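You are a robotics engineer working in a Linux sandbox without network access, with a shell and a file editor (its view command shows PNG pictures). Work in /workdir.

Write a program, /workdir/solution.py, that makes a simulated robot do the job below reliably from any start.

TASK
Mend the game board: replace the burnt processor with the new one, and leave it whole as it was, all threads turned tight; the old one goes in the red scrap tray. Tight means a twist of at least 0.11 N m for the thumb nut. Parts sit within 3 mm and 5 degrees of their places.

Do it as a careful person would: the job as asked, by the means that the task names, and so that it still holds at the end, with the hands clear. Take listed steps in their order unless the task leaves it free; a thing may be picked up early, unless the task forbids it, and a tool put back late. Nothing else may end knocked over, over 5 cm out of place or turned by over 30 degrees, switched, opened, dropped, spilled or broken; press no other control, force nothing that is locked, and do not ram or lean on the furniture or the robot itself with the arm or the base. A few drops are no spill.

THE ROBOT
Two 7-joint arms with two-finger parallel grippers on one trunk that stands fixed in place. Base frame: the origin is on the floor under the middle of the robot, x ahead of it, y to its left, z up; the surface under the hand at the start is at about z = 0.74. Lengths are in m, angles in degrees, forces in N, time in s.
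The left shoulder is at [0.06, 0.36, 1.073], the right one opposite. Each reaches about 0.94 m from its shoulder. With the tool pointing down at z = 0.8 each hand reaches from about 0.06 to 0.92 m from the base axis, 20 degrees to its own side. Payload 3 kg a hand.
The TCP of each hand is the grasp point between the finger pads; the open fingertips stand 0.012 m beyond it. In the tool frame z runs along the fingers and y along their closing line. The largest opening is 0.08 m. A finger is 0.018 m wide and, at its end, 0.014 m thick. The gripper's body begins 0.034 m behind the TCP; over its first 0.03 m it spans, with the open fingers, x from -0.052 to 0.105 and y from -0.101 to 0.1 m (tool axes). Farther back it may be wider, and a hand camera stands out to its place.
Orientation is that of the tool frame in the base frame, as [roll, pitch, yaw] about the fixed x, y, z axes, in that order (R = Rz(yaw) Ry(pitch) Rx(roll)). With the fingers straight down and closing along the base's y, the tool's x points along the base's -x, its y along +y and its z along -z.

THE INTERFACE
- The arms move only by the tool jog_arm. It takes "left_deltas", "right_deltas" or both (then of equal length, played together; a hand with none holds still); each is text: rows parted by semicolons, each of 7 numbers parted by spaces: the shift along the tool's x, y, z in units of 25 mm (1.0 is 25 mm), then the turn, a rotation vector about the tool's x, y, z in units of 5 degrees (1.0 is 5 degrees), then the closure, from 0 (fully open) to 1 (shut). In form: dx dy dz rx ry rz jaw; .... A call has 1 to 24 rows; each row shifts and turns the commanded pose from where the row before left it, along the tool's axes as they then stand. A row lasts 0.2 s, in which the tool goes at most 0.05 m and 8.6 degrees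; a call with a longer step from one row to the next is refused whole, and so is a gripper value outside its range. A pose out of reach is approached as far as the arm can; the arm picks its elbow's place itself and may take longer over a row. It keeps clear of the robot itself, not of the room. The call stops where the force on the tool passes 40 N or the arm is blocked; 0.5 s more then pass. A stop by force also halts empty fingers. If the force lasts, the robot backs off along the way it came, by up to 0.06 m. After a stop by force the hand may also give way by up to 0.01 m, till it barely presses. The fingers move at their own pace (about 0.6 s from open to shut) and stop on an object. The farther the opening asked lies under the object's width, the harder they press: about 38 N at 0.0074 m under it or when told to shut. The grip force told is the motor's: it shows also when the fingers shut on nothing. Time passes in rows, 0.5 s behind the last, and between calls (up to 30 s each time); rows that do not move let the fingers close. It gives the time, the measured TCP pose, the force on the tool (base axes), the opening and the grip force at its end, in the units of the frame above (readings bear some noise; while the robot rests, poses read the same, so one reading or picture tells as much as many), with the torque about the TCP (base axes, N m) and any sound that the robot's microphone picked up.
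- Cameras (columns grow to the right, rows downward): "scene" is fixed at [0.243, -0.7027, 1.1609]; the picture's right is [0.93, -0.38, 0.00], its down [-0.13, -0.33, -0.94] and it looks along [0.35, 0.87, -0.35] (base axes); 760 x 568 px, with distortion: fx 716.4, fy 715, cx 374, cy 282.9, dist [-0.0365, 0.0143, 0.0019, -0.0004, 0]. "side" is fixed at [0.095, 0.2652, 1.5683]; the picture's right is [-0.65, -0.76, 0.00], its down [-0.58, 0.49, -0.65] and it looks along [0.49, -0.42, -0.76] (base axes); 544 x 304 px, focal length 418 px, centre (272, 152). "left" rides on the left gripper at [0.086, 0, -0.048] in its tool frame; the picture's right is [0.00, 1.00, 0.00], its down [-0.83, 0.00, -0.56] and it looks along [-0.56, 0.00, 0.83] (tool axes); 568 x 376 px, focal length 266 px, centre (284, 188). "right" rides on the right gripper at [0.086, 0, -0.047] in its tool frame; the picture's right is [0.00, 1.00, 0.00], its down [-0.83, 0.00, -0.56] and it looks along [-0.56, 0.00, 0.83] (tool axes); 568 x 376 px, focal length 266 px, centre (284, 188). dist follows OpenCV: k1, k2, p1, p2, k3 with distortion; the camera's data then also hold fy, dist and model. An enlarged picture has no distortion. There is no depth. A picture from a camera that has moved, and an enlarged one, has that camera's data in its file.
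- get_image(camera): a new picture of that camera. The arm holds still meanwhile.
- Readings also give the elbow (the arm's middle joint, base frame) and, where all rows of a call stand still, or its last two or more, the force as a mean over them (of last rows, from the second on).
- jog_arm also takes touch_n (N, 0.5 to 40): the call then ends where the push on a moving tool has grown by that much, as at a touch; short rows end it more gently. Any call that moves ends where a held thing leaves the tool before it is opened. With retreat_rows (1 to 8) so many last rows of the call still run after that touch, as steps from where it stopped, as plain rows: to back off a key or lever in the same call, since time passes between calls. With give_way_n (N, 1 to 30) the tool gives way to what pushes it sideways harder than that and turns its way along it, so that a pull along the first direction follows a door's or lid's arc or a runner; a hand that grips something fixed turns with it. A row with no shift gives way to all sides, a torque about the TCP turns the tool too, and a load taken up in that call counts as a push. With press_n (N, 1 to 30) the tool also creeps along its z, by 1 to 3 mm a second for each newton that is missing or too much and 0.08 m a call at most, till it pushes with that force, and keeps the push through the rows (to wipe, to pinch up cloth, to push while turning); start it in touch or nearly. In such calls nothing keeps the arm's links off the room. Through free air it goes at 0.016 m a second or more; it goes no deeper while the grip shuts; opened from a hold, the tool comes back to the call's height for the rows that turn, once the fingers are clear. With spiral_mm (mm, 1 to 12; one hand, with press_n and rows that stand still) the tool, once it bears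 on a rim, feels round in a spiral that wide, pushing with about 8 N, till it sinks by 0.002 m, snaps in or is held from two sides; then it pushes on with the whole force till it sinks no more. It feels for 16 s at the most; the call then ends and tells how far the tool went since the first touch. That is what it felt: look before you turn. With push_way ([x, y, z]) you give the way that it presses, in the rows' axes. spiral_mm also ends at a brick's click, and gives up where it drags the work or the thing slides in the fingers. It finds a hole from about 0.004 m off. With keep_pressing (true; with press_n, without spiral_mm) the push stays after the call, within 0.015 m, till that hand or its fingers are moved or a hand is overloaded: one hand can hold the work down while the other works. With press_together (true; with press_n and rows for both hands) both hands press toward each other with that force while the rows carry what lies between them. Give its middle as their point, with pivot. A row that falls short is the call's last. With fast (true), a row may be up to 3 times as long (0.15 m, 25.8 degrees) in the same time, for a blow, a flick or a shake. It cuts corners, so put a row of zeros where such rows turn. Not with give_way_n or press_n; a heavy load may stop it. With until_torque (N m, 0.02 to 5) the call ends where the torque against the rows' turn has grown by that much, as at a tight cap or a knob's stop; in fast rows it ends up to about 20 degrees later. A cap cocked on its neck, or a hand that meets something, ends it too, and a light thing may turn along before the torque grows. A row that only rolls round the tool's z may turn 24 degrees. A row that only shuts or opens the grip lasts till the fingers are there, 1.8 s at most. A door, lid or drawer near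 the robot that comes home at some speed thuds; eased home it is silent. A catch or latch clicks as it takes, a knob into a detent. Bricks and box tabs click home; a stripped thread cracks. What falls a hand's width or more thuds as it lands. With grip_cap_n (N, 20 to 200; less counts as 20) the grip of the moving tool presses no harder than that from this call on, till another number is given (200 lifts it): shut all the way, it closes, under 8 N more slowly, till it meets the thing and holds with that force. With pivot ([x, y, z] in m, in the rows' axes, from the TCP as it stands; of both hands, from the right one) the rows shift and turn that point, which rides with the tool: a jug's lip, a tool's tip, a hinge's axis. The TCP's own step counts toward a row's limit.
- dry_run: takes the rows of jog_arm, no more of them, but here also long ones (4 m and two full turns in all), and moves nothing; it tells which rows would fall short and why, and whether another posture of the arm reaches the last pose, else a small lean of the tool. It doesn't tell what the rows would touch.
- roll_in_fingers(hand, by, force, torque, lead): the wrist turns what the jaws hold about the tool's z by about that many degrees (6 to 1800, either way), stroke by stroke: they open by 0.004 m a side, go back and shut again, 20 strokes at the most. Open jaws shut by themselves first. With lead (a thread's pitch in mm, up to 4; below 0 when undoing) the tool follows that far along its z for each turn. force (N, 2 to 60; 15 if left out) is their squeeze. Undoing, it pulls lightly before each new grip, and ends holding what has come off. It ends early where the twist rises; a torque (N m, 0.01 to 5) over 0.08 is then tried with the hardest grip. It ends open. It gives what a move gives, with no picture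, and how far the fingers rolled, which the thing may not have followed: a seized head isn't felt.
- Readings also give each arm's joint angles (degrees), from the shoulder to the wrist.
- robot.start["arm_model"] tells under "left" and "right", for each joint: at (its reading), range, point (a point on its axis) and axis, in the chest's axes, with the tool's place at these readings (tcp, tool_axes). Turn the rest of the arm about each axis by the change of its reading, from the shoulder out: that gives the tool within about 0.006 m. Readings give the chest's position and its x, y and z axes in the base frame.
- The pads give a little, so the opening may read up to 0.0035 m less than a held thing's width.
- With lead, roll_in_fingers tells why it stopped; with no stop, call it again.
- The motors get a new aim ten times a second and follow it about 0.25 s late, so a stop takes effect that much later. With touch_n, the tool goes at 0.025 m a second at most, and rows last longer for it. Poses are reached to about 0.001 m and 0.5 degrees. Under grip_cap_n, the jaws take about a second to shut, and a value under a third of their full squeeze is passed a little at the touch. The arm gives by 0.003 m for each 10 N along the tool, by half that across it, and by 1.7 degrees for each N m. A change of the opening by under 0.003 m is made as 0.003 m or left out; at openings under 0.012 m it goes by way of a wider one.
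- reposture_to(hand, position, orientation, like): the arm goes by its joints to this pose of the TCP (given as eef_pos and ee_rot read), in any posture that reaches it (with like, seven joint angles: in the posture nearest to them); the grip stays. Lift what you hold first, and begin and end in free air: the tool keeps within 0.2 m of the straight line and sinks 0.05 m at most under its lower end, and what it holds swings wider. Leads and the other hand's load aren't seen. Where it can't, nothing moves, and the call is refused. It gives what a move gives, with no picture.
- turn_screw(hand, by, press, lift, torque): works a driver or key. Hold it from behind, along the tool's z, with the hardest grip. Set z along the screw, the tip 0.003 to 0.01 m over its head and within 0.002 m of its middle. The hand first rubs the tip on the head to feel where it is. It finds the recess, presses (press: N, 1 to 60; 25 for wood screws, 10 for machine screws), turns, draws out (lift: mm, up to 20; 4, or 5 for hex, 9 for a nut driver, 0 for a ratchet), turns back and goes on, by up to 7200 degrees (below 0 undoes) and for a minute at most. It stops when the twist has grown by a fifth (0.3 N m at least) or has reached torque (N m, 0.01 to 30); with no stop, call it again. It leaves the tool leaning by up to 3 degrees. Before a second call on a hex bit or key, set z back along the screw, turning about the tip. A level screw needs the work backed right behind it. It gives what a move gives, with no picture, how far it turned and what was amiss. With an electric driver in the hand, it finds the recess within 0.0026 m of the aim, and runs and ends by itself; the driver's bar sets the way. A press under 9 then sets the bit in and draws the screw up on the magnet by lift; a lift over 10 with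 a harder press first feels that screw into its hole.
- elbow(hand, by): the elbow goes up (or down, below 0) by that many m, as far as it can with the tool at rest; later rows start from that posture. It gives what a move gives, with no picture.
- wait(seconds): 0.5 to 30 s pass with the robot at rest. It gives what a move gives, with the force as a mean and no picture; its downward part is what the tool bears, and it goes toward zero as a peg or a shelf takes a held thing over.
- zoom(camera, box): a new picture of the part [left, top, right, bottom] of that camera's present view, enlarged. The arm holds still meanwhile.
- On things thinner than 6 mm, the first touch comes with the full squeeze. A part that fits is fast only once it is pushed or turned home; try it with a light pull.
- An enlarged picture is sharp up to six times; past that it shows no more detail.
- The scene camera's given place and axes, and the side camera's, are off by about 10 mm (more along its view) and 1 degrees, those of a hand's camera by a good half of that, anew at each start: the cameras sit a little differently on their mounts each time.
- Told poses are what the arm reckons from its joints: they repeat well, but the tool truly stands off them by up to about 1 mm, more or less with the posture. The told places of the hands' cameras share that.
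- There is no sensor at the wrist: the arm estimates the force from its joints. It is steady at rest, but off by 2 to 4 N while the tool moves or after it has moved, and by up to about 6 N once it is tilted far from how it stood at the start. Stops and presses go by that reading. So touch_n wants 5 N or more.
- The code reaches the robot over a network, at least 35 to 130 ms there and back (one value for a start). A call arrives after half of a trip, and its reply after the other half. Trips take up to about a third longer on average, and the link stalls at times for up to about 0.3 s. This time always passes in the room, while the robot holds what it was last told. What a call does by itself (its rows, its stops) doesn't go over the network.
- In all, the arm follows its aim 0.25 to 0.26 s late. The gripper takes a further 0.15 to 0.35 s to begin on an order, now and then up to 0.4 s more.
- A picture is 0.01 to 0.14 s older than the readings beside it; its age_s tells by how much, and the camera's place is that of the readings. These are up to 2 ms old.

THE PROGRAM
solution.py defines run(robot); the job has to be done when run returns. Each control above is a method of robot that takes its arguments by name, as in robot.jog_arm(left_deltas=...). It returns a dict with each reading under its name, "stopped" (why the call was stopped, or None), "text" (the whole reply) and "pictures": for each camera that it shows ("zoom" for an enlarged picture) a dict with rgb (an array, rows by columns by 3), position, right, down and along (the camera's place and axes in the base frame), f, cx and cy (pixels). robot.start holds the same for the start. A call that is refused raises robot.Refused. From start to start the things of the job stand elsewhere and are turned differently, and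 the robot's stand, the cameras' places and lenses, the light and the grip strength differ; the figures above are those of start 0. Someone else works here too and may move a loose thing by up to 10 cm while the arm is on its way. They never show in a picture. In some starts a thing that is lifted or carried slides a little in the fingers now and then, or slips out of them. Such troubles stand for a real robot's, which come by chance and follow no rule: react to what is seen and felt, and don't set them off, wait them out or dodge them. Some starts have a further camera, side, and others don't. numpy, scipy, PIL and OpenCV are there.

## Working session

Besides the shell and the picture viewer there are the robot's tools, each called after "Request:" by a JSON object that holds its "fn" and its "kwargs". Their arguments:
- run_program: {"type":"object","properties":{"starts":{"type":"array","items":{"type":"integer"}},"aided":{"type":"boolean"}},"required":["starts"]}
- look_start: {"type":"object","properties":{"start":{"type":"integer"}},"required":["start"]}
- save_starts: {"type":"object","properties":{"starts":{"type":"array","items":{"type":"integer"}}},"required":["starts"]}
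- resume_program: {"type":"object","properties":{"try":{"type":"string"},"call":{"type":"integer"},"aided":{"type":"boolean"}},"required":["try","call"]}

Start 0 reads:
time: 0.0
left_eef_pos: [0.6048, 0.18, 0.9942]
left_ee_rot: [180.0, 0.0, 180.0]
left_ft_force: [0.0, 0.0, 0.0]
left_moment: [0.0, 0.0, 0.0]
left_width: 0.08
left_grasp_force: 0.0
left_joint angles: [11.8, 9.3, 6.7, 118.6, -1.4, 52.2, 19.3]
left_elbow: [0.1871, 0.324, 1.3718]
right_eef_pos: [0.5827, -0.2182, 1.0332]
right_ee_rot: [180.0, 0.0, 180.0]
right_ft_force: [0.0, 0.0, 0.0]
right_moment: [0.0, 0.0, 0.0]
right_width: 0.08
right_grasp_force: 0.1
right_joint angles: [10.6, 1.2, 4.5, 122.9, -0.1, 55.9, 15.2]
right_elbow: [0.146, -0.3369, 1.3869]
chest position: [-0.0002, 0.0001, 1.0729]
chest axes: [[1.0, 0.0004, 0.0], [-0.0004, 1.0, 0.0], [0.0, 0.0, 1.0]]
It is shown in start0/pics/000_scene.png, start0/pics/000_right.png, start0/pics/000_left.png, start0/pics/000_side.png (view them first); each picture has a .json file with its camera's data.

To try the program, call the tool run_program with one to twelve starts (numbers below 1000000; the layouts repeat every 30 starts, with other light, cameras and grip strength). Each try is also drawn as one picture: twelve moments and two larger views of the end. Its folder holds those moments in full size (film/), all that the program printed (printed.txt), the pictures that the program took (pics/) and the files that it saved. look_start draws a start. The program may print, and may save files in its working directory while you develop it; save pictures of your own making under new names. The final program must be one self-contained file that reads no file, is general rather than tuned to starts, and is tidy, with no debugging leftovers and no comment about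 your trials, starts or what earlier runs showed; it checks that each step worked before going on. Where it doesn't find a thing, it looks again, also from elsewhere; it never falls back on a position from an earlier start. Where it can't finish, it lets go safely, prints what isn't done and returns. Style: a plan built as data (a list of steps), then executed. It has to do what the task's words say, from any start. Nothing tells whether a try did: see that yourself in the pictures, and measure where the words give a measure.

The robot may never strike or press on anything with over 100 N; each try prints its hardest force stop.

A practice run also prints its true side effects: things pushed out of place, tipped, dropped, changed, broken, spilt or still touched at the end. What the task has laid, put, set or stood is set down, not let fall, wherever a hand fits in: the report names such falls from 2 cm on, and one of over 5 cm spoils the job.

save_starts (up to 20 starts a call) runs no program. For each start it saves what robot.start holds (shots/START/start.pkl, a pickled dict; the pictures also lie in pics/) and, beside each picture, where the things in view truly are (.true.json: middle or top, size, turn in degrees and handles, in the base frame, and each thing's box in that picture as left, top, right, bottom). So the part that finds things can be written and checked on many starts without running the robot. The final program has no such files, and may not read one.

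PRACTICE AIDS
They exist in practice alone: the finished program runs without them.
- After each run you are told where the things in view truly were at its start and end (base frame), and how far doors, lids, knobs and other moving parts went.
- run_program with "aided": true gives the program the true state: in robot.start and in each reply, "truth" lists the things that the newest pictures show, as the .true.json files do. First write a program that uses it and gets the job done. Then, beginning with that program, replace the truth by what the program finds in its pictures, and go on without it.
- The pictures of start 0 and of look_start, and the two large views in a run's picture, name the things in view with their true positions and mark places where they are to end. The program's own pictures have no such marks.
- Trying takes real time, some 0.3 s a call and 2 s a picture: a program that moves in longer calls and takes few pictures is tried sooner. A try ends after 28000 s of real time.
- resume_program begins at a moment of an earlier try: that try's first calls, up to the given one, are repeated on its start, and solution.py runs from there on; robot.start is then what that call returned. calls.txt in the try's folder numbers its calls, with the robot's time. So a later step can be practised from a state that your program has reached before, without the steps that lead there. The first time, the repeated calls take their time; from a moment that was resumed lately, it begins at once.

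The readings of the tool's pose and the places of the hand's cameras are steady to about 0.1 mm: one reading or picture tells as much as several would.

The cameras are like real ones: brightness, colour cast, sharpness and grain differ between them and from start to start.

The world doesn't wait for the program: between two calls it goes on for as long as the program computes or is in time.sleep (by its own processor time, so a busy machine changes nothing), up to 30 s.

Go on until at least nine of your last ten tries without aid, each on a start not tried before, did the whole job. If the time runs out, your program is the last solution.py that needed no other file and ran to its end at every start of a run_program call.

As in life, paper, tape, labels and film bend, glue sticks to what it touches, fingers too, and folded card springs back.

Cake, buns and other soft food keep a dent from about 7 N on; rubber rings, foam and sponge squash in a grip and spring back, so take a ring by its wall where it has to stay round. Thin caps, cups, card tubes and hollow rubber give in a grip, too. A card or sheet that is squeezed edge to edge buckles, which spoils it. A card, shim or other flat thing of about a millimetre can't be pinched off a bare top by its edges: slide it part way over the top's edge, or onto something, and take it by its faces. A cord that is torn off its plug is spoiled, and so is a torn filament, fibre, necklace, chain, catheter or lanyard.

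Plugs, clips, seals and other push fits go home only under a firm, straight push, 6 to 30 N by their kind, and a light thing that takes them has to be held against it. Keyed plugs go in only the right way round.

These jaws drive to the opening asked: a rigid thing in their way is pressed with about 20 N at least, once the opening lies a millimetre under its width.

```bash
cd /workdir; ls -laR . | head -50; cat start0/pics/*.json; nproc; free -g; python3 -V
```

```text
.:
total 16
drwxr-xr-x  4 agent agent 4096 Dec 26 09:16 .
drwxr-xr-x 22 root  root  4096 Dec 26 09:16 ..
drwxr-xr-x  2 agent agent 4096 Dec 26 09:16 pics
drwxr-xr-x  3 agent agent 4096 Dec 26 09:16 start0

./pics:
total 8
drwxr-xr-x 2 agent agent 4096 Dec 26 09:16 .
drwxr-xr-x 4 agent agent 4096 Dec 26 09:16 ..

./start0:
total 12
drwxr-xr-x 3 agent agent 4096 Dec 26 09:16 .
drwxr-xr-x 4 agent agent 4096 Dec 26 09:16 ..
drwxr-xr-x 2 agent agent 4096 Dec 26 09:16 pics

./start0/pics:
total 1452
drwxr-xr-x 2 agent agent   4096 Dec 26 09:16 .
drwxr-xr-x 3 agent agent   4096 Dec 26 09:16 ..
-rw-r--r-- 1 agent agent    189 Jan  1  1970 000_left.json
-rw-r--r-- 1 agent agent 266480 Jan  1  1970 000_left.png
-rw-r--r-- 1 agent agent    194 Jan  1  1970 000_right.json
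-rw-r--r-- 1 agent agent 323096 Jan  1  1970 000_right.png
-rw-r--r-- 1 agent agent    277 Jan  1  1970 000_scene.json
-rw-r--r-- 1 agent agent 593947 Jan  1  1970 000_scene.png
-rw-r--r-- 1 agent agent    196 Jan  1  1970 000_side.json
-rw-r--r-- 1 agent agent 269432 Jan  1  1970 000_side.png
{"position": [0.5195, 0.1789, 1.042], "right": [-0.0001, 1.0, 0.0001], "down": [0.8278, -0.0, 0.561], "along": [0.561, 0.0001, -0.8278], "f": 266.4, "cx": 284.0, "cy": 188.0, "age_s": 0.05}{"position": [0.4976, -0.2191, 1.0807], "right": [0.0001, 1.0, 0.0001], "down": [0.8271, -0.0001, 0.562], "along": [0.562, 0.0001, -0.8271], "f": 266.4, "cx": 284.0, "cy": 188.0, "age_s": 0.054}{"position": [0.243, -0.7027, 1.1609], "right": [0.9253, -0.3792, 0.0], "down": [-0.1338, -0.3265, -0.9357], "along": [0.3548, 0.8658, -0.3528], "f": 716.4, "cx": 374.0, "cy": 282.9, "fy": 715.0, "dist": [-0.0365, 0.0143, 0.0019, -0.0004, 0], "model": "radial", "age_s": 0.048}{"position": [0.095, 0.2652, 1.5683], "right": [-0.649, -0.7608, 0.0], "down": [-0.5785, 0.4935, -0.6494], "along": [0.494, -0.4215, -0.7604], "f": 417.6, "cx": 272.0, "cy": 152.0, "age_s": 0.024}2
               total        used        free      shared  buff/cache   available
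Mem:               3           0           3           0           0           3
Swap:              0           0           0
Python 3.13.15
```

View /workdir/start0/pics/000_scene.png

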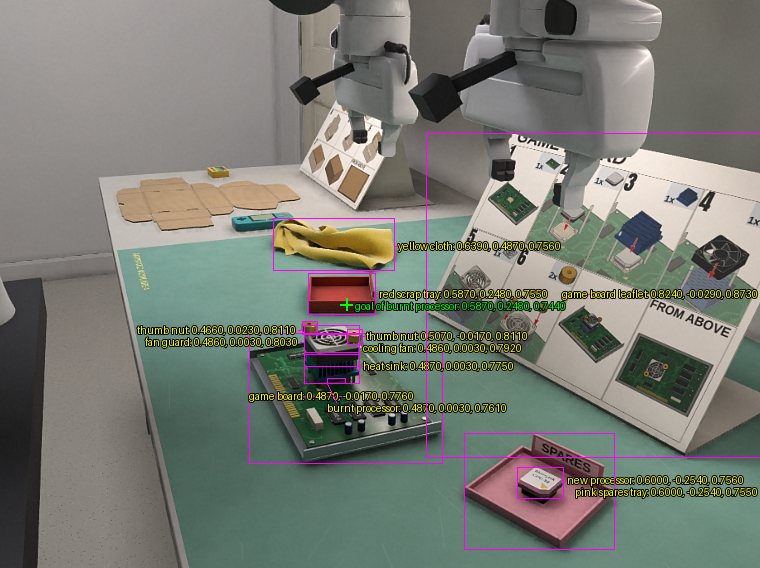

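View /workdir/start0/pics/000_right.png

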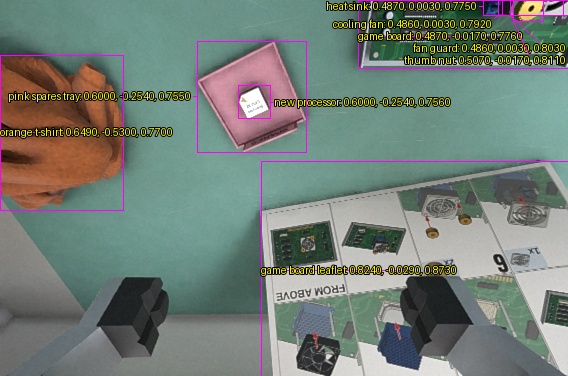

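View /workdir/start0/pics/000_left.png

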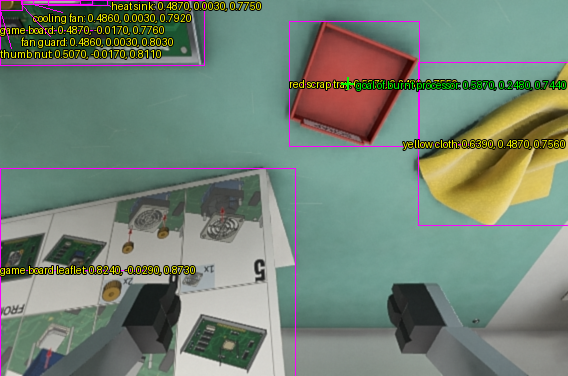

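View /workdir/start0/pics/000_side.png

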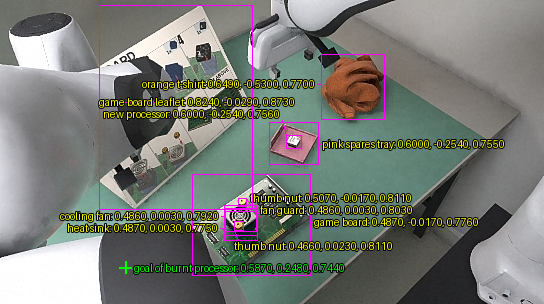

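Request:
{"fn": "save_starts", "kwargs": {"starts": [0,1,2,3,4,5,6,7,8,9,10,11,12,13,14,15,16,17,18,19]}}

```text
shots/0: start.pkl, pics/000_scene.true.json, pics/000_right.true.json, pics/000_left.true.json, pics/000_side.true.json
shots/1: start.pkl, pics/000_scene.true.json, pics/000_right.true.json, pics/000_left.true.json, pics/000_side.true.json
shots/2: start.pkl, pics/000_scene.true.json, pics/000_right.true.json, pics/000_left.true.json, pics/000_side.true.json
shots/3: start.pkl, pics/000_scene.true.json, pics/000_right.true.json, pics/000_left.true.json, pics/000_side.true.json
shots/4: start.pkl, pics/000_scene.true.json, pics/000_right.true.json, pics/000_left.true.json, pics/000_side.true.json
shots/5: start.pkl, pics/000_scene.true.json, pics/000_right.true.json, pics/000_left.true.json, pics/000_side.true.json
shots/6: start.pkl, pics/000_scene.true.json, pics/000_right.true.json, pics/000_left.true.json, pics/000_side.true.json
shots/7: start.pkl, pics/000_scene.true.json, pics/000_right.true.json, pics/000_left.true.json, pics/000_side.true.json
shots/8: start.pkl, pics/000_scene.true.json, pics/000_right.true.json, pics/000_left.true.json, pics/000_side.true.json
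shots/9: start.pkl, pics/000_scene.true.json, pics/000_right.true.json, pics/000_left.true.json, pics/000_side.true.json
shots/10: start.pkl, pics/000_scene.true.json, pics/000_right.true.json, pics/000_left.true.json, pics/000_side.true.json
shots/11: start.pkl, pics/000_scene.true.json, pics/000_right.true.json, pics/000_left.true.json, pics/000_side.true.json
shots/12: start.pkl, pics/000_scene.true.json, pics/000_right.true.json, pics/000_left.true.json, pics/000_side.true.json
shots/13: start.pkl, pics/000_scene.true.json, pics/000_right.true.json, pics/000_left.true.json, pics/000_side.true.json
shots/14: start.pkl, pics/000_scene.true.json, pics/000_right.true.json, pics/000_left.true.json, pics/000_side.true.json
shots/15: start.pkl, pics/000_scene.true.json, pics/000_right.true.json, pics/000_left.true.json, pics/000_side.true.json
shots/16: start.pkl, pics/000_scene.true.json, pics/000_right.true.json, pics/000_left.true.json, pics/000_side.true.json
shots/17: start.pkl, pics/000_scene.true.json, pics/000_right.true.json, pics/000_left.true.json, pics/000_side.true.json
shots/18: start.pkl, pics/000_scene.true.json, pics/000_right.true.json, pics/000_left.true.json, pics/000_side.true.json
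shots/19: start.pkl, pics/000_scene.true.json, pics/000_right.true.json, pics/000_left.true.json, pics/000_side.true.json
```

Request:
{"fn": "save_starts", "kwargs": {"starts": [20,21,22,23,24,25,26,27,28,29]}}

```text
shots/20: start.pkl, pics/000_scene.true.json, pics/000_right.true.json, pics/000_left.true.json, pics/000_side.true.json
shots/21: start.pkl, pics/000_scene.true.json, pics/000_right.true.json, pics/000_left.true.json, pics/000_side.true.json
shots/22: start.pkl, pics/000_scene.true.json, pics/000_right.true.json, pics/000_left.true.json, pics/000_side.true.json
shots/23: start.pkl, pics/000_scene.true.json, pics/000_right.true.json, pics/000_left.true.json, pics/000_side.true.json
shots/24: start.pkl, pics/000_scene.true.json, pics/000_right.true.json, pics/000_left.true.json, pics/000_side.true.json
shots/25: start.pkl, pics/000_scene.true.json, pics/000_right.true.json, pics/000_left.true.json, pics/000_side.true.json
shots/26: start.pkl, pics/000_scene.true.json, pics/000_right.true.json, pics/000_left.true.json, pics/000_side.true.json
shots/27: start.pkl, pics/000_scene.true.json, pics/000_right.true.json, pics/000_left.true.json, pics/000_side.true.json
shots/28: start.pkl, pics/000_scene.true.json, pics/000_right.true.json, pics/000_left.true.json, pics/000_side.true.json
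shots/29: start.pkl, pics/000_scene.true.json, pics/000_right.true.json, pics/000_left.true.json, pics/000_side.true.json
```

```bash
cd /workdir; ls shots/0 shots/0/pics; cat shots/0/pics/000_scene.true.json; python3 -c "
import pickle
s=pickle.load(open('shots/0/start.pkl','rb'))
for k,v in s.items():
    if k=='pictures':
        for c,p in v.items(): print(c,{a:(b if a!='rgb' else b.shape) for a,b in p.items()})
    else: print(k,repr(v))
"; pip list 2>/dev/null
```

```text
shots/0:
pics
start.pkl

shots/0/pics:
000_left.json
000_left.png
000_left.true.json
000_right.json
000_right.png
000_right.true.json
000_scene.json
000_scene.png
000_scene.true.json
000_side.json
000_side.png
000_side.true.json
{"time_s": 0.0, "things": [{"name": "game board", "centre": [0.487, -0.017, 0.776], "size": [0.23, 0.15, 0.073], "yaw": -90.0, "tilt": 0, "foot_top_z": [0.74, 0.813], "box": [249, 333, 442, 463]}, {"name": "heat sink", "centre": [0.487, 0.003, 0.775], "size": [0.05, 0.05, 0.02], "yaw": -90.0, "tilt": 0, "foot_top_z": [0.765, 0.785], "box": [304, 352, 359, 383]}, {"name": "cooling fan", "centre": [0.486, 0.003, 0.792], "size": [0.05, 0.05, 0.015], "yaw": -90.0, "tilt": 0, "foot_top_z": [0.785, 0.8], "box": [304, 334, 359, 366]}, {"name": "fan guard", "centre": [0.486, 0.003, 0.803], "size": [0.05, 0.05, 0.006], "yaw": -90.0, "tilt": 0, "foot_top_z": [0.8, 0.806], "box": [304, 325, 359, 354]}, {"name": "new processor", "centre": [0.6, -0.254, 0.756], "size": [0.03, 0.03, 0.008], "yaw": -66.0, "tilt": 0, "foot_top_z": [0.752, 0.76], "box": [517, 467, 563, 498]}, {"name": "thumb nut", "centre": [0.466, 0.023, 0.811], "size": [0.017, 0.017, 0.011], "yaw": -90.0, "tilt": 0, "foot_top_z": [0.806, 0.817], "box": [302, 321, 317, 334]}, {"name": "thumb nut", "centre": [0.507, -0.017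, 0.811], "size": [0.017, 0.017, 0.011], "yaw": -90.0, "tilt": 0, "foot_top_z": [0.806, 0.817], "box": [347, 329, 362, 344]}, {"name": "burnt processor", "centre": [0.487, 0.003, 0.761], "size": [0.03, 0.03, 0.008], "yaw": -90.0, "tilt": 0, "foot_top_z": [0.757, 0.765], "box": [327, 378, 345, 383]}, {"name": "game scrap", "top": [0.587, 0.248, 0.744], "size": [0.094, 0.09], "yaw": -109.0}, {"name": "red scrap tray", "centre": [0.587, 0.248, 0.755], "size": [0.1, 0.096, 0.03], "yaw": -109.0, "tilt": 0, "foot_top_z": [0.74, 0.77], "box": [308, 273, 375, 314]}, {"name": "pink spares tray", "centre": [0.6, -0.254, 0.755], "size": [0.1, 0.096, 0.03], "yaw": -66.0, "tilt": 0, "foot_top_z": [0.74, 0.77], "box": [464, 433, 614, 549]}, {"name": "game board leaflet", "centre": [0.824, -0.029, 0.873], "size": [0.42, 0.193, 0.265], "yaw": -78.0, "tilt": 0, "foot_top_z": [0.74, 1.005], "box": [426, 133, 766, 457]}, {"name": "yellow cloth", "centre": [0.639, 0.487, 0.756], "corners": [[0.549, 0.512, 0.744], [0.675, 0.347, 0.745], [0.758, 0.468, 0.759], [0.604, 0.589, 0.754]], "top_z": 0.785, "own_corners": [[0.615, 0.555, 0.741], [0.564, 0.472, 0.741], [0.694, 0.367, 0.741], [0.734, 0.545, 0.741]], "lies_open": 0.34, "box": [273, 218, 394, 270]}, {"name": "orange t-shirt", "centre": [0.649, -0.53, 0.77], "corners": [[0.555, -0.435, 0.755], [0.638, -0.636, 0.753], [0.761, -0.566, 0.746], [0.649, -0.43, 0.749]], "top_z": 0.828, "own_corners": [[0.571, -0.509, 0.742], [0.638, -0.559, 0.745], [0.636, -0.615, 0.741], [0.593, -0.441, 0.741]], "lies_open": 0.18, "neck": [0.746, -0.555, 0.749]}]}stopped None
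text 'time: 0.0\nleft_eef_pos: [0.6048, 0.18, 0.9942]\nleft_ee_rot: [180.0, 0.0, 180.0]\nleft_ft_force: [0.0, 0.0, 0.0]\nleft_moment: [0.0, 0.0, 0.0]\nleft_width: 0.08\nleft_grasp_force: 0.0\nleft_joint angles: [11.8, 9.3, 6.7, 118.6, -1.4, 52.2, 19.3]\nleft_elbow: [0.1871, 0.324, 1.3718]\nright_eef_pos: [0.5827, -0.2182, 1.0332]\nright_ee_rot: [180.0, 0.0, 180.0]\nright_ft_force: [0.0, 0.0, 0.0]\nright_moment: [0.0, 0.0, 0.0]\nright_width: 0.08\nright_grasp_force: 0.1\nright_joint angles: [10.6, 1.2, 4.5, 122.9, -0.1, 55.9, 15.2]\nright_elbow: [0.146, -0.3369, 1.3869]\nchest position: [-0.0002, 0.0001, 1.0729]\nchest axes: [[1.0, 0.0004, 0.0], [-0.0004, 1.0, 0.0], [0.0, 0.0, 1.0]]'
time 0.0
left_eef_pos [0.6048, 0.18, 0.9942]
left_ee_rot [180.0, 0.0, 180.0]
left_ft_force [0.0, 0.0, 0.0]
left_moment [0.0, 0.0, 0.0]
left_width 0.08
left_grasp_force 0.0
left_joint angles [11.8, 9.3, 6.7, 118.6, -1.4, 52.2, 19.3]
left_elbow [0.1871, 0.324, 1.3718]
right_eef_pos [0.5827, -0.2182, 1.0332]
right_ee_rot [180.0, 0.0, 180.0]
right_ft_force [0.0, 0.0, 0.0]
right_moment [0.0, 0.0, 0.0]
right_width 0.08
right_grasp_force 0.1
right_joint angles [10.6, 1.2, 4.5, 122.9, -0.1, 55.9, 15.2]
right_elbow [0.146, -0.3369, 1.3869]
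chest position [-0.0002, 0.0001, 1.0729]
chest axes [[1.0, 0.0004, 0.0], [-0.0004, 1.0, 0.0], [0.0, 0.0, 1.0]]
scene {'position': array([ 0.243 , -0.7027,  1.1609]), 'right': array([ 0.9253, -0.3792,  0.    ]), 'down': array([-0.1338, -0.3265, -0.9357]), 'along': array([ 0.3548,  0.8658, -0.3528]), 'f': 716.4, 'cx': 374.0, 'cy': 282.9, 'fy': 715.0, 'dist': array([-0.0365,  0.0143,  0.0019, -0.0004,  0.    ]), 'model': 'radial', 'age_s': 0.048, 'rgb': (568, 760, 3)}
right {'position': array([ 0.4976, -0.2191,  1.0807]), 'right': array([1.e-04, 1.e+00, 1.e-04]), 'down': array([ 8.271e-01, -1.000e-04,  5.620e-01]), 'along': array([ 5.620e-01,  1.000e-04, -8.271e-01]), 'f': 266.4, 'cx': 284.0, 'cy': 188.0, 'age_s': 0.054, 'rgb': (376, 568, 3)}
left {'position': array([0.5195, 0.1789, 1.042 ]), 'right': array([-1.e-04,  1.e+00,  1.e-04]), 'down': array([ 0.8278, -0.    ,  0.561 ]), 'along': array([ 5.610e-01,  1.000e-04, -8.278e-01]), 'f': 266.4, 'cx': 284.0, 'cy': 188.0, 'age_s': 0.05, 'rgb': (376, 568, 3)}
side {'position': array([0.095 , 0.2652, 1.5683]), 'right': array([-0.649 , -0.7608,  0.    ]), 'down': array([-0.5785,  0.4935, -0.6494]), 'along': array([ 0.494 , -0.4215, -0.7604]), 'f': 417.6, 'cx': 272.0, 'cy': 152.0, 'age_s': 0.024, 'rgb': (304, 544, 3)}
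arm_model {'left': {'at': [11.84, 9.32, 6.67, 118.58, -1.36, 52.2, 19.28], 'range': [[-164.0, 164.0], [-99.0, 99.0], [-164.0, 164.0], [6.0, 174.0], [-164.0, 164.0], [-33.0, 179.0], [-209.0, 119.0]], 'point': [[0.06, 0.36, 0.0], [0.06, 0.36, 0.0], [0.1101, 0.3495, 0.3118], [0.1873, 0.3235, 0.2986], [0.522, 0.2087, 0.1282], [0.522, 0.2087, 0.1282], [0.605, 0.1796, 0.0211]], 'axis': [[0.0, 0.0, -1.0], [0.2051, 0.9787, 0.0], [-0.1585, 0.0332, -0.9868], [0.316, 0.9486, -0.0188], [-0.7456, 0.2605, 0.6133], [0.3298, 0.944, -0.0001], [0.0005, -0.0001, 1.0]], 'slides': [False, False, False, False, False, False, False], 'tcp': [0.605, 0.1797, -0.0789], 'tool_axes': [[-1.0, -0.0004, 0.0005], [-0.0004, 1.0, 0.0001], [-0.0005, 0.0001, -1.0]]}, 'right': {'at': [10.63, 1.22, 4.55, 122.89, -0.13, 55.87, 15.22], 'range': [[-164.0, 164.0], [-99.0, 99.0], [-164.0, 164.0], [6.0, 174.0], [-164.0, 164.0], [-33.0, 179.0], [-209.0, 119.0]], 'point': [[0.06, -0.36, 0.0], [0.06, -0.36, 0.0], [0.0666, -0.3588, 0.3159], [0.1462, -0.3372, 0.3142], [0.4977, -0.2416, 0.1672], [0.4977, -0.2416, 0.1672], [0.5826, -0.2184, 0.0602]], 'axis': [[0.0, 0.0, 1.0], [-0.1845, 0.9828, 0.0], [0.0209, 0.0039, 0.9998], [-0.2618, 0.9651, 0.0017], [0.7989, 0.2177, -0.5607], [-0.263, 0.9648, -0.0001], [0.0005, 0.0, -1.0]], 'slides': [False, False, False, False, False, False, False], 'tcp': [0.5827, -0.2184, -0.0398], 'tool_axes': [[-1.0, -0.0004, -0.0005], [-0.0004, 1.0, 0.0], [0.0005, 0.0, -1.0]]}}
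```

```bash
cd /workdir; cat > summ.py <<'E'
import json,glob,pickle,os
for s in range(30):
    d={}
    for f in glob.glob(f'shots/{s}/pics/*.true.json'):
        for t in json.load(open(f))['things']:
            k=t['name']
            if k=='thumb nut': k+=str(t['centre'])
            d[k]=t
    st=pickle.load(open(f'shots/{s}/start.pkl','rb'))
    print('==',s,list(st['pictures']),st['left_eef_pos'],st['right_eef_pos'],st['left_ee_rot'],st['right_ee_rot'],st['chest position'], st['pictures']['scene']['position'])
    for k,t in sorted(d.items()):
        if k=='game scrap':continue
        print('   ',k,t.get('centre'),t.get('size'),t.get('yaw'),t.get('foot_top_z'))
E
python3 summ.py | head -150; python3 -c "import cv2,scipy,numpy;print(cv2.__version__,scipy.__version__,numpy.__version__)"
```

```text
== 0 ['scene', 'right', 'left', 'side'] [0.6048, 0.18, 0.9942] [0.5827, -0.2182, 1.0332] [180.0, 0.0, 180.0] [180.0, 0.0, 180.0] [-0.0002, 0.0001, 1.0729] [ 0.243  -0.7027  1.1609]
    burnt processor [0.487, 0.003, 0.761] [0.03, 0.03, 0.008] -90.0 [0.757, 0.765]
    cooling fan [0.486, 0.003, 0.792] [0.05, 0.05, 0.015] -90.0 [0.785, 0.8]
    fan guard [0.486, 0.003, 0.803] [0.05, 0.05, 0.006] -90.0 [0.8, 0.806]
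    game board [0.487, -0.017, 0.776] [0.23, 0.15, 0.073] -90.0 [0.74, 0.813]
    game board leaflet [0.824, -0.029, 0.873] [0.42, 0.193, 0.265] -78.0 [0.74, 1.005]
    heat sink [0.487, 0.003, 0.775] [0.05, 0.05, 0.02] -90.0 [0.765, 0.785]
    new processor [0.6, -0.254, 0.756] [0.03, 0.03, 0.008] -66.0 [0.752, 0.76]
    orange t-shirt [0.649, -0.53, 0.77] None None None
    pink spares tray [0.6, -0.254, 0.755] [0.1, 0.096, 0.03] -66.0 [0.74, 0.77]
    red scrap tray [0.587, 0.248, 0.755] [0.1, 0.096, 0.03] -109.0 [0.74, 0.77]
    thumb nut[0.466, 0.023, 0.811] [0.466, 0.023, 0.811] [0.017, 0.017, 0.011] -90.0 [0.806, 0.817]
    thumb nut[0.507, -0.017, 0.811] [0.507, -0.017, 0.811] [0.017, 0.017, 0.011] -90.0 [0.806, 0.817]
    yellow cloth [0.639, 0.487, 0.756] None None None
== 1 ['scene', 'right', 'left', 'side'] [0.6704, 0.1558, 1.0192] [0.5543, -0.3694, 0.9886] [180.0, 0.0, 180.0] [-180.0, 0.0, -180.0] [0.0, 0.0001, 1.073] [0.0703 0.9728 1.1912]
    burnt processor [0.507, -0.048, 0.761] [0.03, 0.03, 0.008] -122.0 [0.757, 0.765]
    cooling fan [0.506, -0.048, 0.792] [0.05, 0.05, 0.015] -122.0 [0.785, 0.8]
    fan guard [0.507, -0.048, 0.803] [0.05, 0.05, 0.006] -122.0 [0.8, 0.806]
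    game board [0.496, -0.065, 0.776] [0.23, 0.15, 0.073] -122.0 [0.74, 0.813]
    game board leaflet [0.846, -0.207, 0.873] [0.42, 0.193, 0.265] -90.0 [0.74, 1.005]
    heat sink [0.507, -0.048, 0.775] [0.05, 0.05, 0.02] -122.0 [0.765, 0.785]
    new processor [0.604, -0.427, 0.756] [0.03, 0.03, 0.008] -85.0 [0.752, 0.76]
    orange t-shirt [0.649, -0.63, 0.77] None None None
    pink spares tray [0.604, -0.427, 0.755] [0.1, 0.096, 0.03] -85.0 [0.74, 0.77]
    red scrap tray [0.608, 0.19, 0.755] [0.1, 0.096, 0.03] -86.0 [0.74, 0.77]
    thumb nut[0.5, -0.021, 0.811] [0.5, -0.021, 0.811] [0.017, 0.017, 0.011] -122.0 [0.806, 0.817]
    thumb nut[0.513, -0.076, 0.811] [0.513, -0.076, 0.811] [0.017, 0.017, 0.011] -122.0 [0.806, 0.817]
    yellow cloth [0.639, 0.387, 0.756] None None None
== 2 ['scene', 'right', 'left', 'side'] [0.4744, 0.3755, 1.0204] [0.6225, -0.1182, 0.9958] [180.0, 0.0, -179.9] [180.0, 0.0, -180.0] [-0.0, 0.0003, 1.073] [0.096  0.7357 1.1208]
    burnt processor [0.506, 0.129, 0.761] [0.03, 0.03, 0.008] -56.0 [0.757, 0.765]
    cooling fan [0.506, 0.129, 0.792] [0.05, 0.05, 0.015] -56.0 [0.785, 0.8]
    fan guard [0.506, 0.129, 0.803] [0.05, 0.05, 0.006] -56.0 [0.8, 0.806]
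    game board [0.517, 0.112, 0.776] [0.23, 0.15, 0.073] -56.0 [0.74, 0.813]
    game board leaflet [0.837, 0.139, 0.873] [0.42, 0.193, 0.265] -86.0 [0.74, 1.005]
    heat sink [0.506, 0.129, 0.775] [0.05, 0.05, 0.02] -56.0 [0.765, 0.785]
    new processor [0.548, -0.217, 0.756] [0.03, 0.03, 0.008] -111.0 [0.752, 0.76]
    orange t-shirt [0.598, -0.48, 0.77] None None None
    pink spares tray [0.548, -0.217, 0.755] [0.1, 0.096, 0.03] -111.0 [0.74, 0.77]
    red scrap tray [0.565, 0.336, 0.755] [0.1, 0.096, 0.03] -100.0 [0.74, 0.77]
    teal handheld [0.52, 0.71, 0.749] [0.12, 0.052, 0.018] 0.0 [0.74, 0.758]
    thumb nut[0.478, 0.134, 0.811] [0.478, 0.134, 0.811] [0.017, 0.017, 0.011] -56.0 [0.806, 0.817]
    thumb nut[0.534, 0.124, 0.811] [0.534, 0.124, 0.811] [0.017, 0.017, 0.011] -56.0 [0.806, 0.817]
    yellow cloth [0.59, 0.536, 0.756] None None None
== 3 ['scene', 'right', 'left', 'side'] [0.4793, 0.3003, 1.0317] [0.5721, -0.1658, 1.0151] [180.0, 0.0, 179.9] [180.0, 0.0, -180.0] [-0.0, 0.0, 1.073] [0.7899 0.8297 1.1937]
    burnt processor [0.693, 0.094, 0.761] [0.03, 0.03, 0.008] -108.0 [0.757, 0.765]
    cooling fan [0.693, 0.094, 0.792] [0.05, 0.05, 0.015] -108.0 [0.785, 0.8]
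    fan guard [0.693, 0.094, 0.803] [0.05, 0.05, 0.006] -108.0 [0.8, 0.806]
    game board [0.687, 0.075, 0.776] [0.23, 0.15, 0.073] -108.0 [0.74, 0.813]
    heat sink [0.693, 0.094, 0.775] [0.05, 0.05, 0.02] -108.0 [0.765, 0.785]
    new processor [0.759, -0.267, 0.756] [0.03, 0.03, 0.008] -108.0 [0.752, 0.76]
    pink spares tray [0.759, -0.267, 0.755] [0.1, 0.096, 0.03] -108.0 [0.74, 0.77]
    red scrap tray [0.741, 0.287, 0.755] [0.1, 0.096, 0.03] -85.0 [0.74, 0.77]
    thumb nut[0.68, 0.119, 0.811] [0.68, 0.119, 0.811] [0.017, 0.017, 0.011] -108.0 [0.806, 0.817]
    thumb nut[0.706, 0.069, 0.811] [0.706, 0.069, 0.811] [0.017, 0.017, 0.011] -108.0 [0.806, 0.817]
== 4 ['scene', 'right', 'left', 'side'] [0.5986, 0.2735, 0.9913] [0.5255, -0.1597, 0.993] [180.0, 0.0, 180.0] [180.0, 0.0, -179.9] [-0.0, 0.0, 1.073] [0.0101 1.0231 1.1323]
    burnt processor [0.567, 0.032, 0.761] [0.03, 0.03, 0.008] -124.0 [0.757, 0.765]
    cooling fan [0.567, 0.032, 0.792] [0.05, 0.05, 0.015] -124.0 [0.785, 0.8]
    fan guard [0.567, 0.032, 0.803] [0.05, 0.05, 0.006] -124.0 [0.8, 0.806]
    game board [0.556, 0.015, 0.776] [0.23, 0.15, 0.073] -124.0 [0.74, 0.813]
    game board leaflet [0.874, -0.015, 0.873] [0.42, 0.193, 0.265] -96.0 [0.74, 1.005]
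    heat sink [0.567, 0.032, 0.775] [0.05, 0.05, 0.02] -124.0 [0.765, 0.785]
    new processor [0.598, -0.192, 0.756] [0.03, 0.03, 0.008] -90.0 [0.752, 0.76]
    orange t-shirt [0.648, -0.48, 0.77] None None None
    pink spares tray [0.598, -0.192, 0.755] [0.1, 0.096, 0.03] -90.0 [0.74, 0.77]
    red scrap tray [0.605, 0.272, 0.755] [0.1, 0.096, 0.03] -118.0 [0.74, 0.77]
    thumb nut[0.562, 0.06, 0.811] [0.562, 0.06, 0.811] [0.017, 0.017, 0.011] -124.0 [0.806, 0.817]
    thumb nut[0.572, 0.004, 0.811] [0.572, 0.004, 0.811] [0.017, 0.017, 0.011] -124.0 [0.806, 0.817]
    yellow cloth [0.64, 0.536, 0.756] None None None
== 5 ['scene', 'right', 'left', 'side'] [0.4786, 0.2489, 1.0642] [0.5698, -0.1955, 1.0927] [-180.0, 0.0, -179.9] [180.0, 0.0, -180.0] [0.0001, -0.0001, 1.073] [0.4924 0.8295 1.2345]
    cooling fan [0.665, 0.037, 0.792] [0.05, 0.05, 0.015] -93.0 [0.785, 0.8]
    fan guard [0.665, 0.038, 0.803] [0.05, 0.05, 0.006] -93.0 [0.8, 0.806]
    game board [0.664, 0.017, 0.776] [0.23, 0.15, 0.073] -93.0 [0.74, 0.813]
    heat sink [0.665, 0.037, 0.775] [0.05, 0.05, 0.02] -93.0 [0.765, 0.785]
    new processor [0.648, -0.214, 0.756] [0.03, 0.03, 0.008] -69.0 [0.752, 0.76]
    orange t-shirt [0.699, -0.43, 0.77] None None None
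    pink spares tray [0.648, -0.214, 0.755] [0.1, 0.096, 0.03] -69.0 [0.74, 0.77]
    red scrap tray [0.665, 0.313, 0.755] [0.1, 0.096, 0.03] -91.0 [0.74, 0.77]
    thumb nut[0.646, 0.058, 0.811] [0.646, 0.058, 0.811] [0.017, 0.017, 0.011] -93.0 [0.806, 0.817]
    thumb nut[0.684, 0.016, 0.811] [0.684, 0.016, 0.811] [0.017, 0.017, 0.011] -93.0 [0.806, 0.817]
== 6 ['scene', 'right', 'left', 'side'] [0.5747, 0.2835, 1.0803] [0.5807, -0.2502, 1.0079] [180.0, 0.0, 180.0] [180.0, 0.0, -179.9] [-0.0, -0.0001, 1.073] [ 0.2638 -0.6499  1.2182]
    cooling fan [0.636, 0.055, 0.792] [0.05, 0.05, 0.015] -98.0 [0.785, 0.8]
    fan guard [0.636, 0.055, 0.803] [0.05, 0.05, 0.006] -98.0 [0.8, 0.806]
    game board [0.634, 0.035, 0.776] [0.23, 0.15, 0.073] -98.0 [0.74, 0.813]
    game board leaflet [0.892, -0.012, 0.873] [0.42, 0.193, 0.265] -76.0 [0.74, 1.005]
    heat sink [0.636, 0.055, 0.775] [0.05, 0.05, 0.02] -98.0 [0.765, 0.785]
    new processor [0.602, -0.282, 0.756] [0.03, 0.03, 0.008] -95.0 [0.752, 0.76]
    orange t-shirt [0.649, -0.53, 0.77] None None None
    pink spares tray [0.602, -0.282, 0.755] [0.1, 0.096, 0.03] -95.0 [0.74, 0.77]
    red scrap tray [0.612, 0.268, 0.755] [0.1, 0.096, 0.03] -102.0 [0.74, 0.77]
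    thumb nut[0.619, 0.077, 0.811] [0.619, 0.077, 0.811] [0.017, 0.017, 0.011] -98.0 [0.806, 0.817]
    thumb nut[0.653, 0.032, 0.811] [0.653, 0.032, 0.811] [0.017, 0.017, 0.011] -98.0 [0.806, 0.817]
    yellow cloth [0.639, 0.487, 0.756] None None None
== 7 ['scene', 'right', 'left', 'side'] [0.5484, 0.2809, 1.0166] [0.496, -0.1761, 1.0486] [-180.0, 0.0, -179.9] [180.0, 0.0, -179.9] [-0.0, -0.0001, 1.073] [0.0629 0.666  1.079 ]
    burnt processor [0.589, 0.092, 0.761] [0.03, 0.03, 0.008] -81.0 [0.757, 0.765]
    cooling fan [0.589, 0.092, 0.792] [0.05, 0.05, 0.015] -81.0 [0.785, 0.8]
    fan guard [0.589, 0.092, 0.803] [0.05, 0.05, 0.006] -81.0 [0.8, 0.806]
    game board [0.592, 0.072, 0.776] [0.23, 0.15, 0.073] -81.0 [0.74, 0.813]
    game board leaflet [0.801, -0.044, 0.873] [0.42, 0.193, 0.265] -90.0 [0.74, 1.005]
    heat sink [0.589, 0.092, 0.775] [0.05, 0.05, 0.02] -81.0 [0.765, 0.785]
    new processor [0.555, -0.31, 0.756] [0.03, 0.03, 0.008] -120.0 [0.752, 0.76]
    pink spares tray [0.555, -0.31, 0.755] [0.1, 0.096, 0.03] -120.0 [0.74, 0.77]
    red scrap tray [0.541, 0.271, 0.755] [0.1, 0.096, 0.03] -79.0 [0.74, 0.77]
    thumb nut[0.566, 0.108, 0.811] [0.566, 0.108, 0.811] [0.017, 0.017, 0.011] -81.0 [0.806, 0.817]
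    thumb nut[0.612, 0.075, 0.811] [0.612, 0.075, 0.811] [0.017, 0.017, 0.011] -81.0 [0.806, 0.817]
    yellow cloth [0.589, 0.487, 0.756] None None None
== 8 ['scene', 'right', 'left', 'side'] [0.5231, 0.157, 1.0634] [0.4884, -0.2225, 1.0057] [180.0, 0.0, -180.0] [180.0, 0.0, -179.9] [-0.0, -0.0, 1.0729] [0.4641 0.6824 1.1491]
    burnt processor [0.645, -0.065, 0.761] [0.03, 0.03, 0.008] -102.0 [0.757, 0.765]
    cooling fan [0.645, -0.065, 0.792] [0.05, 0.05, 0.015] -102.0 [0.785, 0.8]
    fan guard [0.645, -0.064, 0.803] [0.05, 0.05, 0.006] -102.0 [0.8, 0.806]
    game board [0.641, -0.084, 0.776] [0.23, 0.15, 0.073] -102.0 [0.74, 0.813]
    heat sink [0.645, -0.065, 0.775] [0.05, 0.05, 0.02] -102.0 [0.765, 0.785]
    new processor [0.711, -0.371, 0.756] [0.03, 0.03, 0.008] -78.0 [0.752, 0.76]
    pink spares tray [0.711, -0.371, 0.755] [0.1, 0.096, 0.03] -78.0 [0.74, 0.77]
    red scrap tray [0.697, 0.169, 0.755] [0.1, 0.096, 0.03] -110.0 [0.74, 0.77]
    thumb nut[0.63, -0.041, 0.811] [0.63, -0.041, 0.811] [0.017, 0.017, 0.011] -102.0 [0.806, 0.817]
    thumb nut[0.66, -0.088, 0.811] [0.66, -0.088, 0.811] [0.017, 0.017, 0.011] -102.0 [0.806, 0.817]
== 9 ['scene', 'right', 'left', 'side'] [0.4867, 0.2014, 1.0627] [0.4878, -0.2118, 1.0792] [180.0, 0.1, -179.9] [180.0, 0.0, -179.9] [0.0001, 0.0002, 1.0731] [ 0.4103 -0.7281  1.1362]
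    burnt processor [0.722, 0.04, 0.761] [0.03, 0.03, 0.008] -95.0 [0.757, 0.765]
    cooling fan [0.722, 0.04, 0.792] [0.05, 0.05, 0.015] -95.0 [0.785, 0.8]
    fan guard [0.722, 0.041, 0.803] [0.05, 0.05, 0.006] -95.0 [0.8, 0.806]
    game board [0.72, 0.02, 0.776] [0.23, 0.15, 0.073] -95.0 [0.74, 0.813]
    heat sink [0.722, 0.04, 0.775] [0.05, 0.05, 0.02] -95.0 [0.765, 0.785]
    new processor [0.746, -0.315, 0.756] [0.03, 0.03, 0.008] -93.0 [0.752, 0.76]
    pink spares tray [0.746, -0.315, 0.755] [0.1, 0.096, 0.03] -93.0 [0.74, 0.77]
    red scrap tray [0.751, 0.214, 0.755] [0.1, 0.096, 0.03] -81.0 [0.74, 0.77]
    thumb nut[0.704, 0.062, 0.811] [0.704, 0.062, 0.811] [0.017, 0.017, 0.011] -95.0 [0.806, 0.817]
    thumb nut[0.74, 0.019, 0.811] [0.74, 0.019, 0.811] [0.017, 0.017, 0.011] -95.0 [0.806, 0.817]
== 10 ['scene', 'right', 'left', 'side'] [0.6232, 0.2662, 1.0617] [0.6651, -0.1499, 1.0905] [180.0, 0.0, 180.0] [180.0, 0.0, -180.0] [-0.0001, 0.0, 1.0731] [0.3227 0.7816 1.1298]
    burnt processor [0.512, 0.066, 0.761] [0.03, 0.03, 0.008] -144.0 [0.757, 0.765]
    cooling fan [0.512, 0.066, 0.792] [0.05, 0.05, 0.015] -144.0 [0.785, 0.8]
    fan guard [0.513, 0.066, 0.803] [0.05, 0.05, 0.006] -144.0 [0.8, 0.806]
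    game board [0.496, 0.054, 0.776] [0.23, 0.15, 0.073] -144.0 [0.74, 0.813]
    game board leaflet [0.875, 0.019, 0.873] [0.42, 0.193, 0.265] -99.0 [0.74, 1.005]
    heat sink [0.512, 0.066, 0.775] [0.05, 0.05, 0.02] -144.0 [0.765, 0.785]
    new processor [0.605, -0.262, 0.756] [0.03, 0.03, 0.008] -77.0 [0.752, 0.76]
    pink spares tray [0.605, -0.262, 0.755] [0.1, 0.096, 0.03] -77.0 [0.74, 0.77]
    red scrap tray [0.601, 0.295, 0.755] [0.1, 0.096, 0.03] -89.0 [0.74, 0.77]
    thumb nut[0.508, 0.038, 0.811] [0.508, 0.038, 0.811] [0.017, 0.017, 0.011] -144.0 [0.806, 0.817]
    thumb nut[0.517, 0.094, 0.811] [0.517, 0.094, 0.811] [0.017, 0.017, 0.011] -144.0 [0.806, 0.817]
    yellow cloth [0.64, 0.536, 0.756] None None None
== 11 ['scene', 'right', 'left', 'side'] [0.6109, 0.1156, 1.0061] [0.4646, -0.3053, 1.0019] [180.0, 0.0, 180.0] [180.0, 0.0, -179.9] [0.0001, 0.0, 1.073] [0.0402 0.5586 1.2134]
    cooling fan [0.526, -0.077, 0.792] [0.05, 0.05, 0.015] -105.0 [0.785, 0.8]
    fan guard [0.526, -0.076, 0.803] [0.05, 0.05, 0.006] -105.0 [0.8, 0.806]
    game board [0.52, -0.096, 0.776] [0.23, 0.15, 0.073] -105.0 [0.74, 0.813]
    game board leaflet [0.832, -0.185, 0.873] [0.42, 0.193, 0.265] -75.0 [0.74, 1.005]
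    heat sink [0.526, -0.077, 0.775] [0.05, 0.05, 0.02] -105.0 [0.765, 0.785]
    new processor [0.608, -0.37, 0.756] [0.03, 0.03, 0.008] -97.0 [0.752, 0.76]
    orange t-shirt [0.649, -0.63, 0.77] None None None
    pink spares tray [0.608, -0.37, 0.755] [0.1, 0.096, 0.03] -97.0 [0.74, 0.77]
    red scrap tray [0.593, 0.203, 0.755] [0.1, 0.096, 0.03] -82.0 [0.74, 0.77]
4.12.0 1.16.1 2.3.5Traceback (most recent call last):
  File "/workdir/summ.py", line 13, in <module>
    print('   ',k,t.get('centre'),t.get('size'),t.get('yaw'),t.get('foot_top_z'))
    ~~~~~^^^^^^^^^^^^^^^^^^^^^^^^^^^^^^^^^^^^^^^^^^^^^^^^^^^^^^^^^^^^^^^^^^^^^^^^
BrokenPipeError: [Errno 32] Broken pipe
```

```bash
cd /workdir; cat > summ.py <<'E'
import json,glob,pickle,os
for s in range(30):
    d={}
    for f in glob.glob(f'shots/{s}/pics/*.true.json'):
        for t in json.load(open(f))['things']:
            k=t['name']
            d[k]=t
    st=pickle.load(open(f'shots/{s}/start.pkl','rb'))
    def g(k):
        t=d.get(k)
        return '%6.3f %6.3f %5.0f'%(t['centre'][0],t['centre'][1],t.get('yaw',0)) if t else ' '*19
    known={'game scrap','burnt processor','cooling fan','fan guard','game board','game board leaflet','heat sink','new processor','pink spares tray','red scrap tray','thumb nut'}
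    print('%2d'%s,len(st['pictures']),'|',g('fan guard'),'|',g('new processor'),'|',g('red scrap tray'),'|',g('game board leaflet'),'|',[(k.split()[-1],d[k]['centre'][:2]) for k in d if k not in known], d['game board']['foot_top_z'])
E
python3 summ.py
python3 - <<'E'
import cv2,pickle,numpy as np
for part in range(2):
    ims=[]
    for s in range(part*15,part*15+15):
        st=pickle.load(open(f'/workdir/shots/{s}/start.pkl','rb'))
        im=cv2.resize(st['pictures']['scene']['rgb'],(400,300))[:,:,::-1].copy()
        cv2.putText(im,str(s),(5,20),0,0.7,(0,255,255),2)
        ims.append(im)
    ims.append(ims[0]*0)
    cv2.imwrite(f'/workdir/pics/sheet{part}.png',np.vstack([np.hstack(ims[i*4:i*4+4]) for i in range(4)]))
E
```

```text
 0 4 |  0.486  0.003   -90 |  0.600 -0.254   -66 |  0.587  0.248  -109 |  0.824 -0.029   -78 | [('cloth', [0.639, 0.487]), ('t-shirt', [0.649, -0.53])] [0.74, 0.813]
 1 4 |  0.507 -0.048  -122 |  0.604 -0.427   -85 |  0.608  0.190   -86 |  0.846 -0.207   -90 | [('cloth', [0.639, 0.387]), ('t-shirt', [0.649, -0.63])] [0.74, 0.813]
 2 4 |  0.506  0.129   -56 |  0.548 -0.217  -111 |  0.565  0.336  -100 |  0.837  0.139   -86 | [('cloth', [0.59, 0.536]), ('t-shirt', [0.598, -0.48]), ('handheld', [0.52, 0.71])] [0.74, 0.813]
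 3 4 |  0.693  0.094  -108 |  0.759 -0.267  -108 |  0.741  0.287   -85 |                     | [] [0.74, 0.813]
 4 4 |  0.567  0.032  -124 |  0.598 -0.192   -90 |  0.605  0.272  -118 |  0.874 -0.015   -96 | [('cloth', [0.64, 0.536]), ('t-shirt', [0.648, -0.48])] [0.74, 0.813]
 5 4 |  0.665  0.038   -93 |  0.648 -0.214   -69 |  0.665  0.313   -91 |                     | [('t-shirt', [0.699, -0.43])] [0.74, 0.813]
 6 4 |  0.636  0.055   -98 |  0.602 -0.282   -95 |  0.612  0.268  -102 |  0.892 -0.012   -76 | [('t-shirt', [0.649, -0.53]), ('cloth', [0.639, 0.487])] [0.74, 0.813]
 7 4 |  0.589  0.092   -81 |  0.555 -0.310  -120 |  0.541  0.271   -79 |  0.801 -0.044   -90 | [('cloth', [0.589, 0.487])] [0.74, 0.813]
 8 4 |  0.645 -0.064  -102 |  0.711 -0.371   -78 |  0.697  0.169  -110 |                     | [] [0.74, 0.813]
 9 4 |  0.722  0.041   -95 |  0.746 -0.315   -93 |  0.751  0.214   -81 |                     | [] [0.74, 0.813]
10 4 |  0.513  0.066  -144 |  0.605 -0.262   -77 |  0.601  0.295   -89 |  0.875  0.019   -99 | [('cloth', [0.64, 0.536])] [0.74, 0.813]
11 4 |  0.526 -0.076  -105 |  0.608 -0.370   -97 |  0.593  0.203   -82 |  0.832 -0.185   -75 | [('cloth', [0.639, 0.387]), ('t-shirt', [0.649, -0.63])] [0.74, 0.813]
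12 4 |  0.644  0.007   -86 |  0.746 -0.230  -108 |  0.752  0.330   -98 |                     | [('t-shirt', [0.799, -0.48])] [0.74, 0.813]
13 4 |  0.570  0.012  -111 |  0.592 -0.278  -117 |  0.611  0.218   -92 |  0.811 -0.094   -87 | [('cloth', [0.64, 0.436]), ('button', [0.898, -0.294]), ('button', [0.898, -0.35]), ('tray', [0.93, -0.35])] [0.74, 0.813]
14 4 |  0.554  0.035  -121 |  0.604 -0.256   -98 |  0.586  0.294   -84 |  0.809 -0.111   -96 | [('t-shirt', [0.648, -0.48]), ('cloth', [0.64, 0.536])] [0.74, 0.813]
15 4 |  0.725  0.104   -79 |  0.707 -0.226   -62 |  0.722  0.294   -62 |                     | [] [0.74, 0.813]
16 4 |  0.544  0.136   -53 |  0.613 -0.145  -111 |  0.603  0.357   -99 |  0.857  0.171   -80 | [('t-shirt', [0.649, -0.43])] [0.74, 0.813]
17 4 |  0.611 -0.033  -136 |  0.604 -0.249   -92 |  0.610  0.274   -74 |                     | [('t-shirt', [0.649, -0.53])] [0.74, 0.813]
18 4 |  0.593  0.056   -49 |  0.692 -0.216   -93 |  0.688  0.360  -104 |  0.947 -0.062   -92 | [('t-shirt', [0.748, -0.48])] [0.74, 0.813]
19 4 |  0.653 -0.061   -68 |  0.744 -0.309   -84 |  0.771  0.215   -81 |                     | [] [0.74, 0.813]
20 4 |  0.699 -0.079  -132 |  0.695 -0.378  -105 |  0.688  0.163   -75 |                     | [('cloth', [0.74, 0.436])] [0.74, 0.813]
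21 4 |  0.458 -0.135   -93 |  0.545 -0.406   -58 |  0.553  0.116   -78 |  0.739 -0.238   -88 | [('t-shirt', [0.599, -0.63])] [0.74, 0.813]
22 4 |  0.592 -0.071  -101 |  0.604 -0.291   -87 |  0.595  0.192   -74 |  0.868 -0.165   -82 | [('t-shirt', [0.648, -0.58]), ('cloth', [0.64, 0.436])] [0.74, 0.813]
23 4 |  0.663  0.124   -93 |  0.614 -0.184   -68 |  0.593  0.312  -104 |  0.888  0.167   -88 | [('t-shirt', [0.649, -0.43])] [0.74, 0.813]
24 4 |  0.659 -0.089  -109 |  0.709 -0.344  -108 |  0.699  0.171   -87 |                     | [('cloth', [0.74, 0.386])] [0.74, 0.813]
25 4 |  0.471 -0.112   -32 |  0.605 -0.356   -85 |  0.601  0.230   -94 |  0.857 -0.098   -79 | [('t-shirt', [0.649, -0.58]), ('cloth', [0.639, 0.437])] [0.74, 0.813]
26 4 |  0.609  0.103   -90 |  0.608 -0.307   -84 |  0.584  0.294  -118 |  0.837 -0.134   -95 | [('cloth', [0.639, 0.487])] [0.74, 0.813]
27 4 |  0.644  0.123   -41 |  0.661 -0.209  -100 |  0.636  0.355   -83 |                     | [('cloth', [0.689, 0.537])] [0.74, 0.813]
28 4 |  0.612  0.126   -73 |  0.606 -0.268  -114 |  0.591  0.356   -85 |  0.890 -0.078  -104 | [('cloth', [0.64, 0.536]), ('t-shirt', [0.648, -0.48]), ('handheld', [0.57, 0.71])] [0.74, 0.813]
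29 4 |  0.559  0.011   -74 |  0.606 -0.311   -79 |  0.584  0.191   -87 |  0.859  0.020   -81 | [('cloth', [0.639, 0.437]), ('t-shirt', [0.649, -0.58])] [0.74, 0.813]
```

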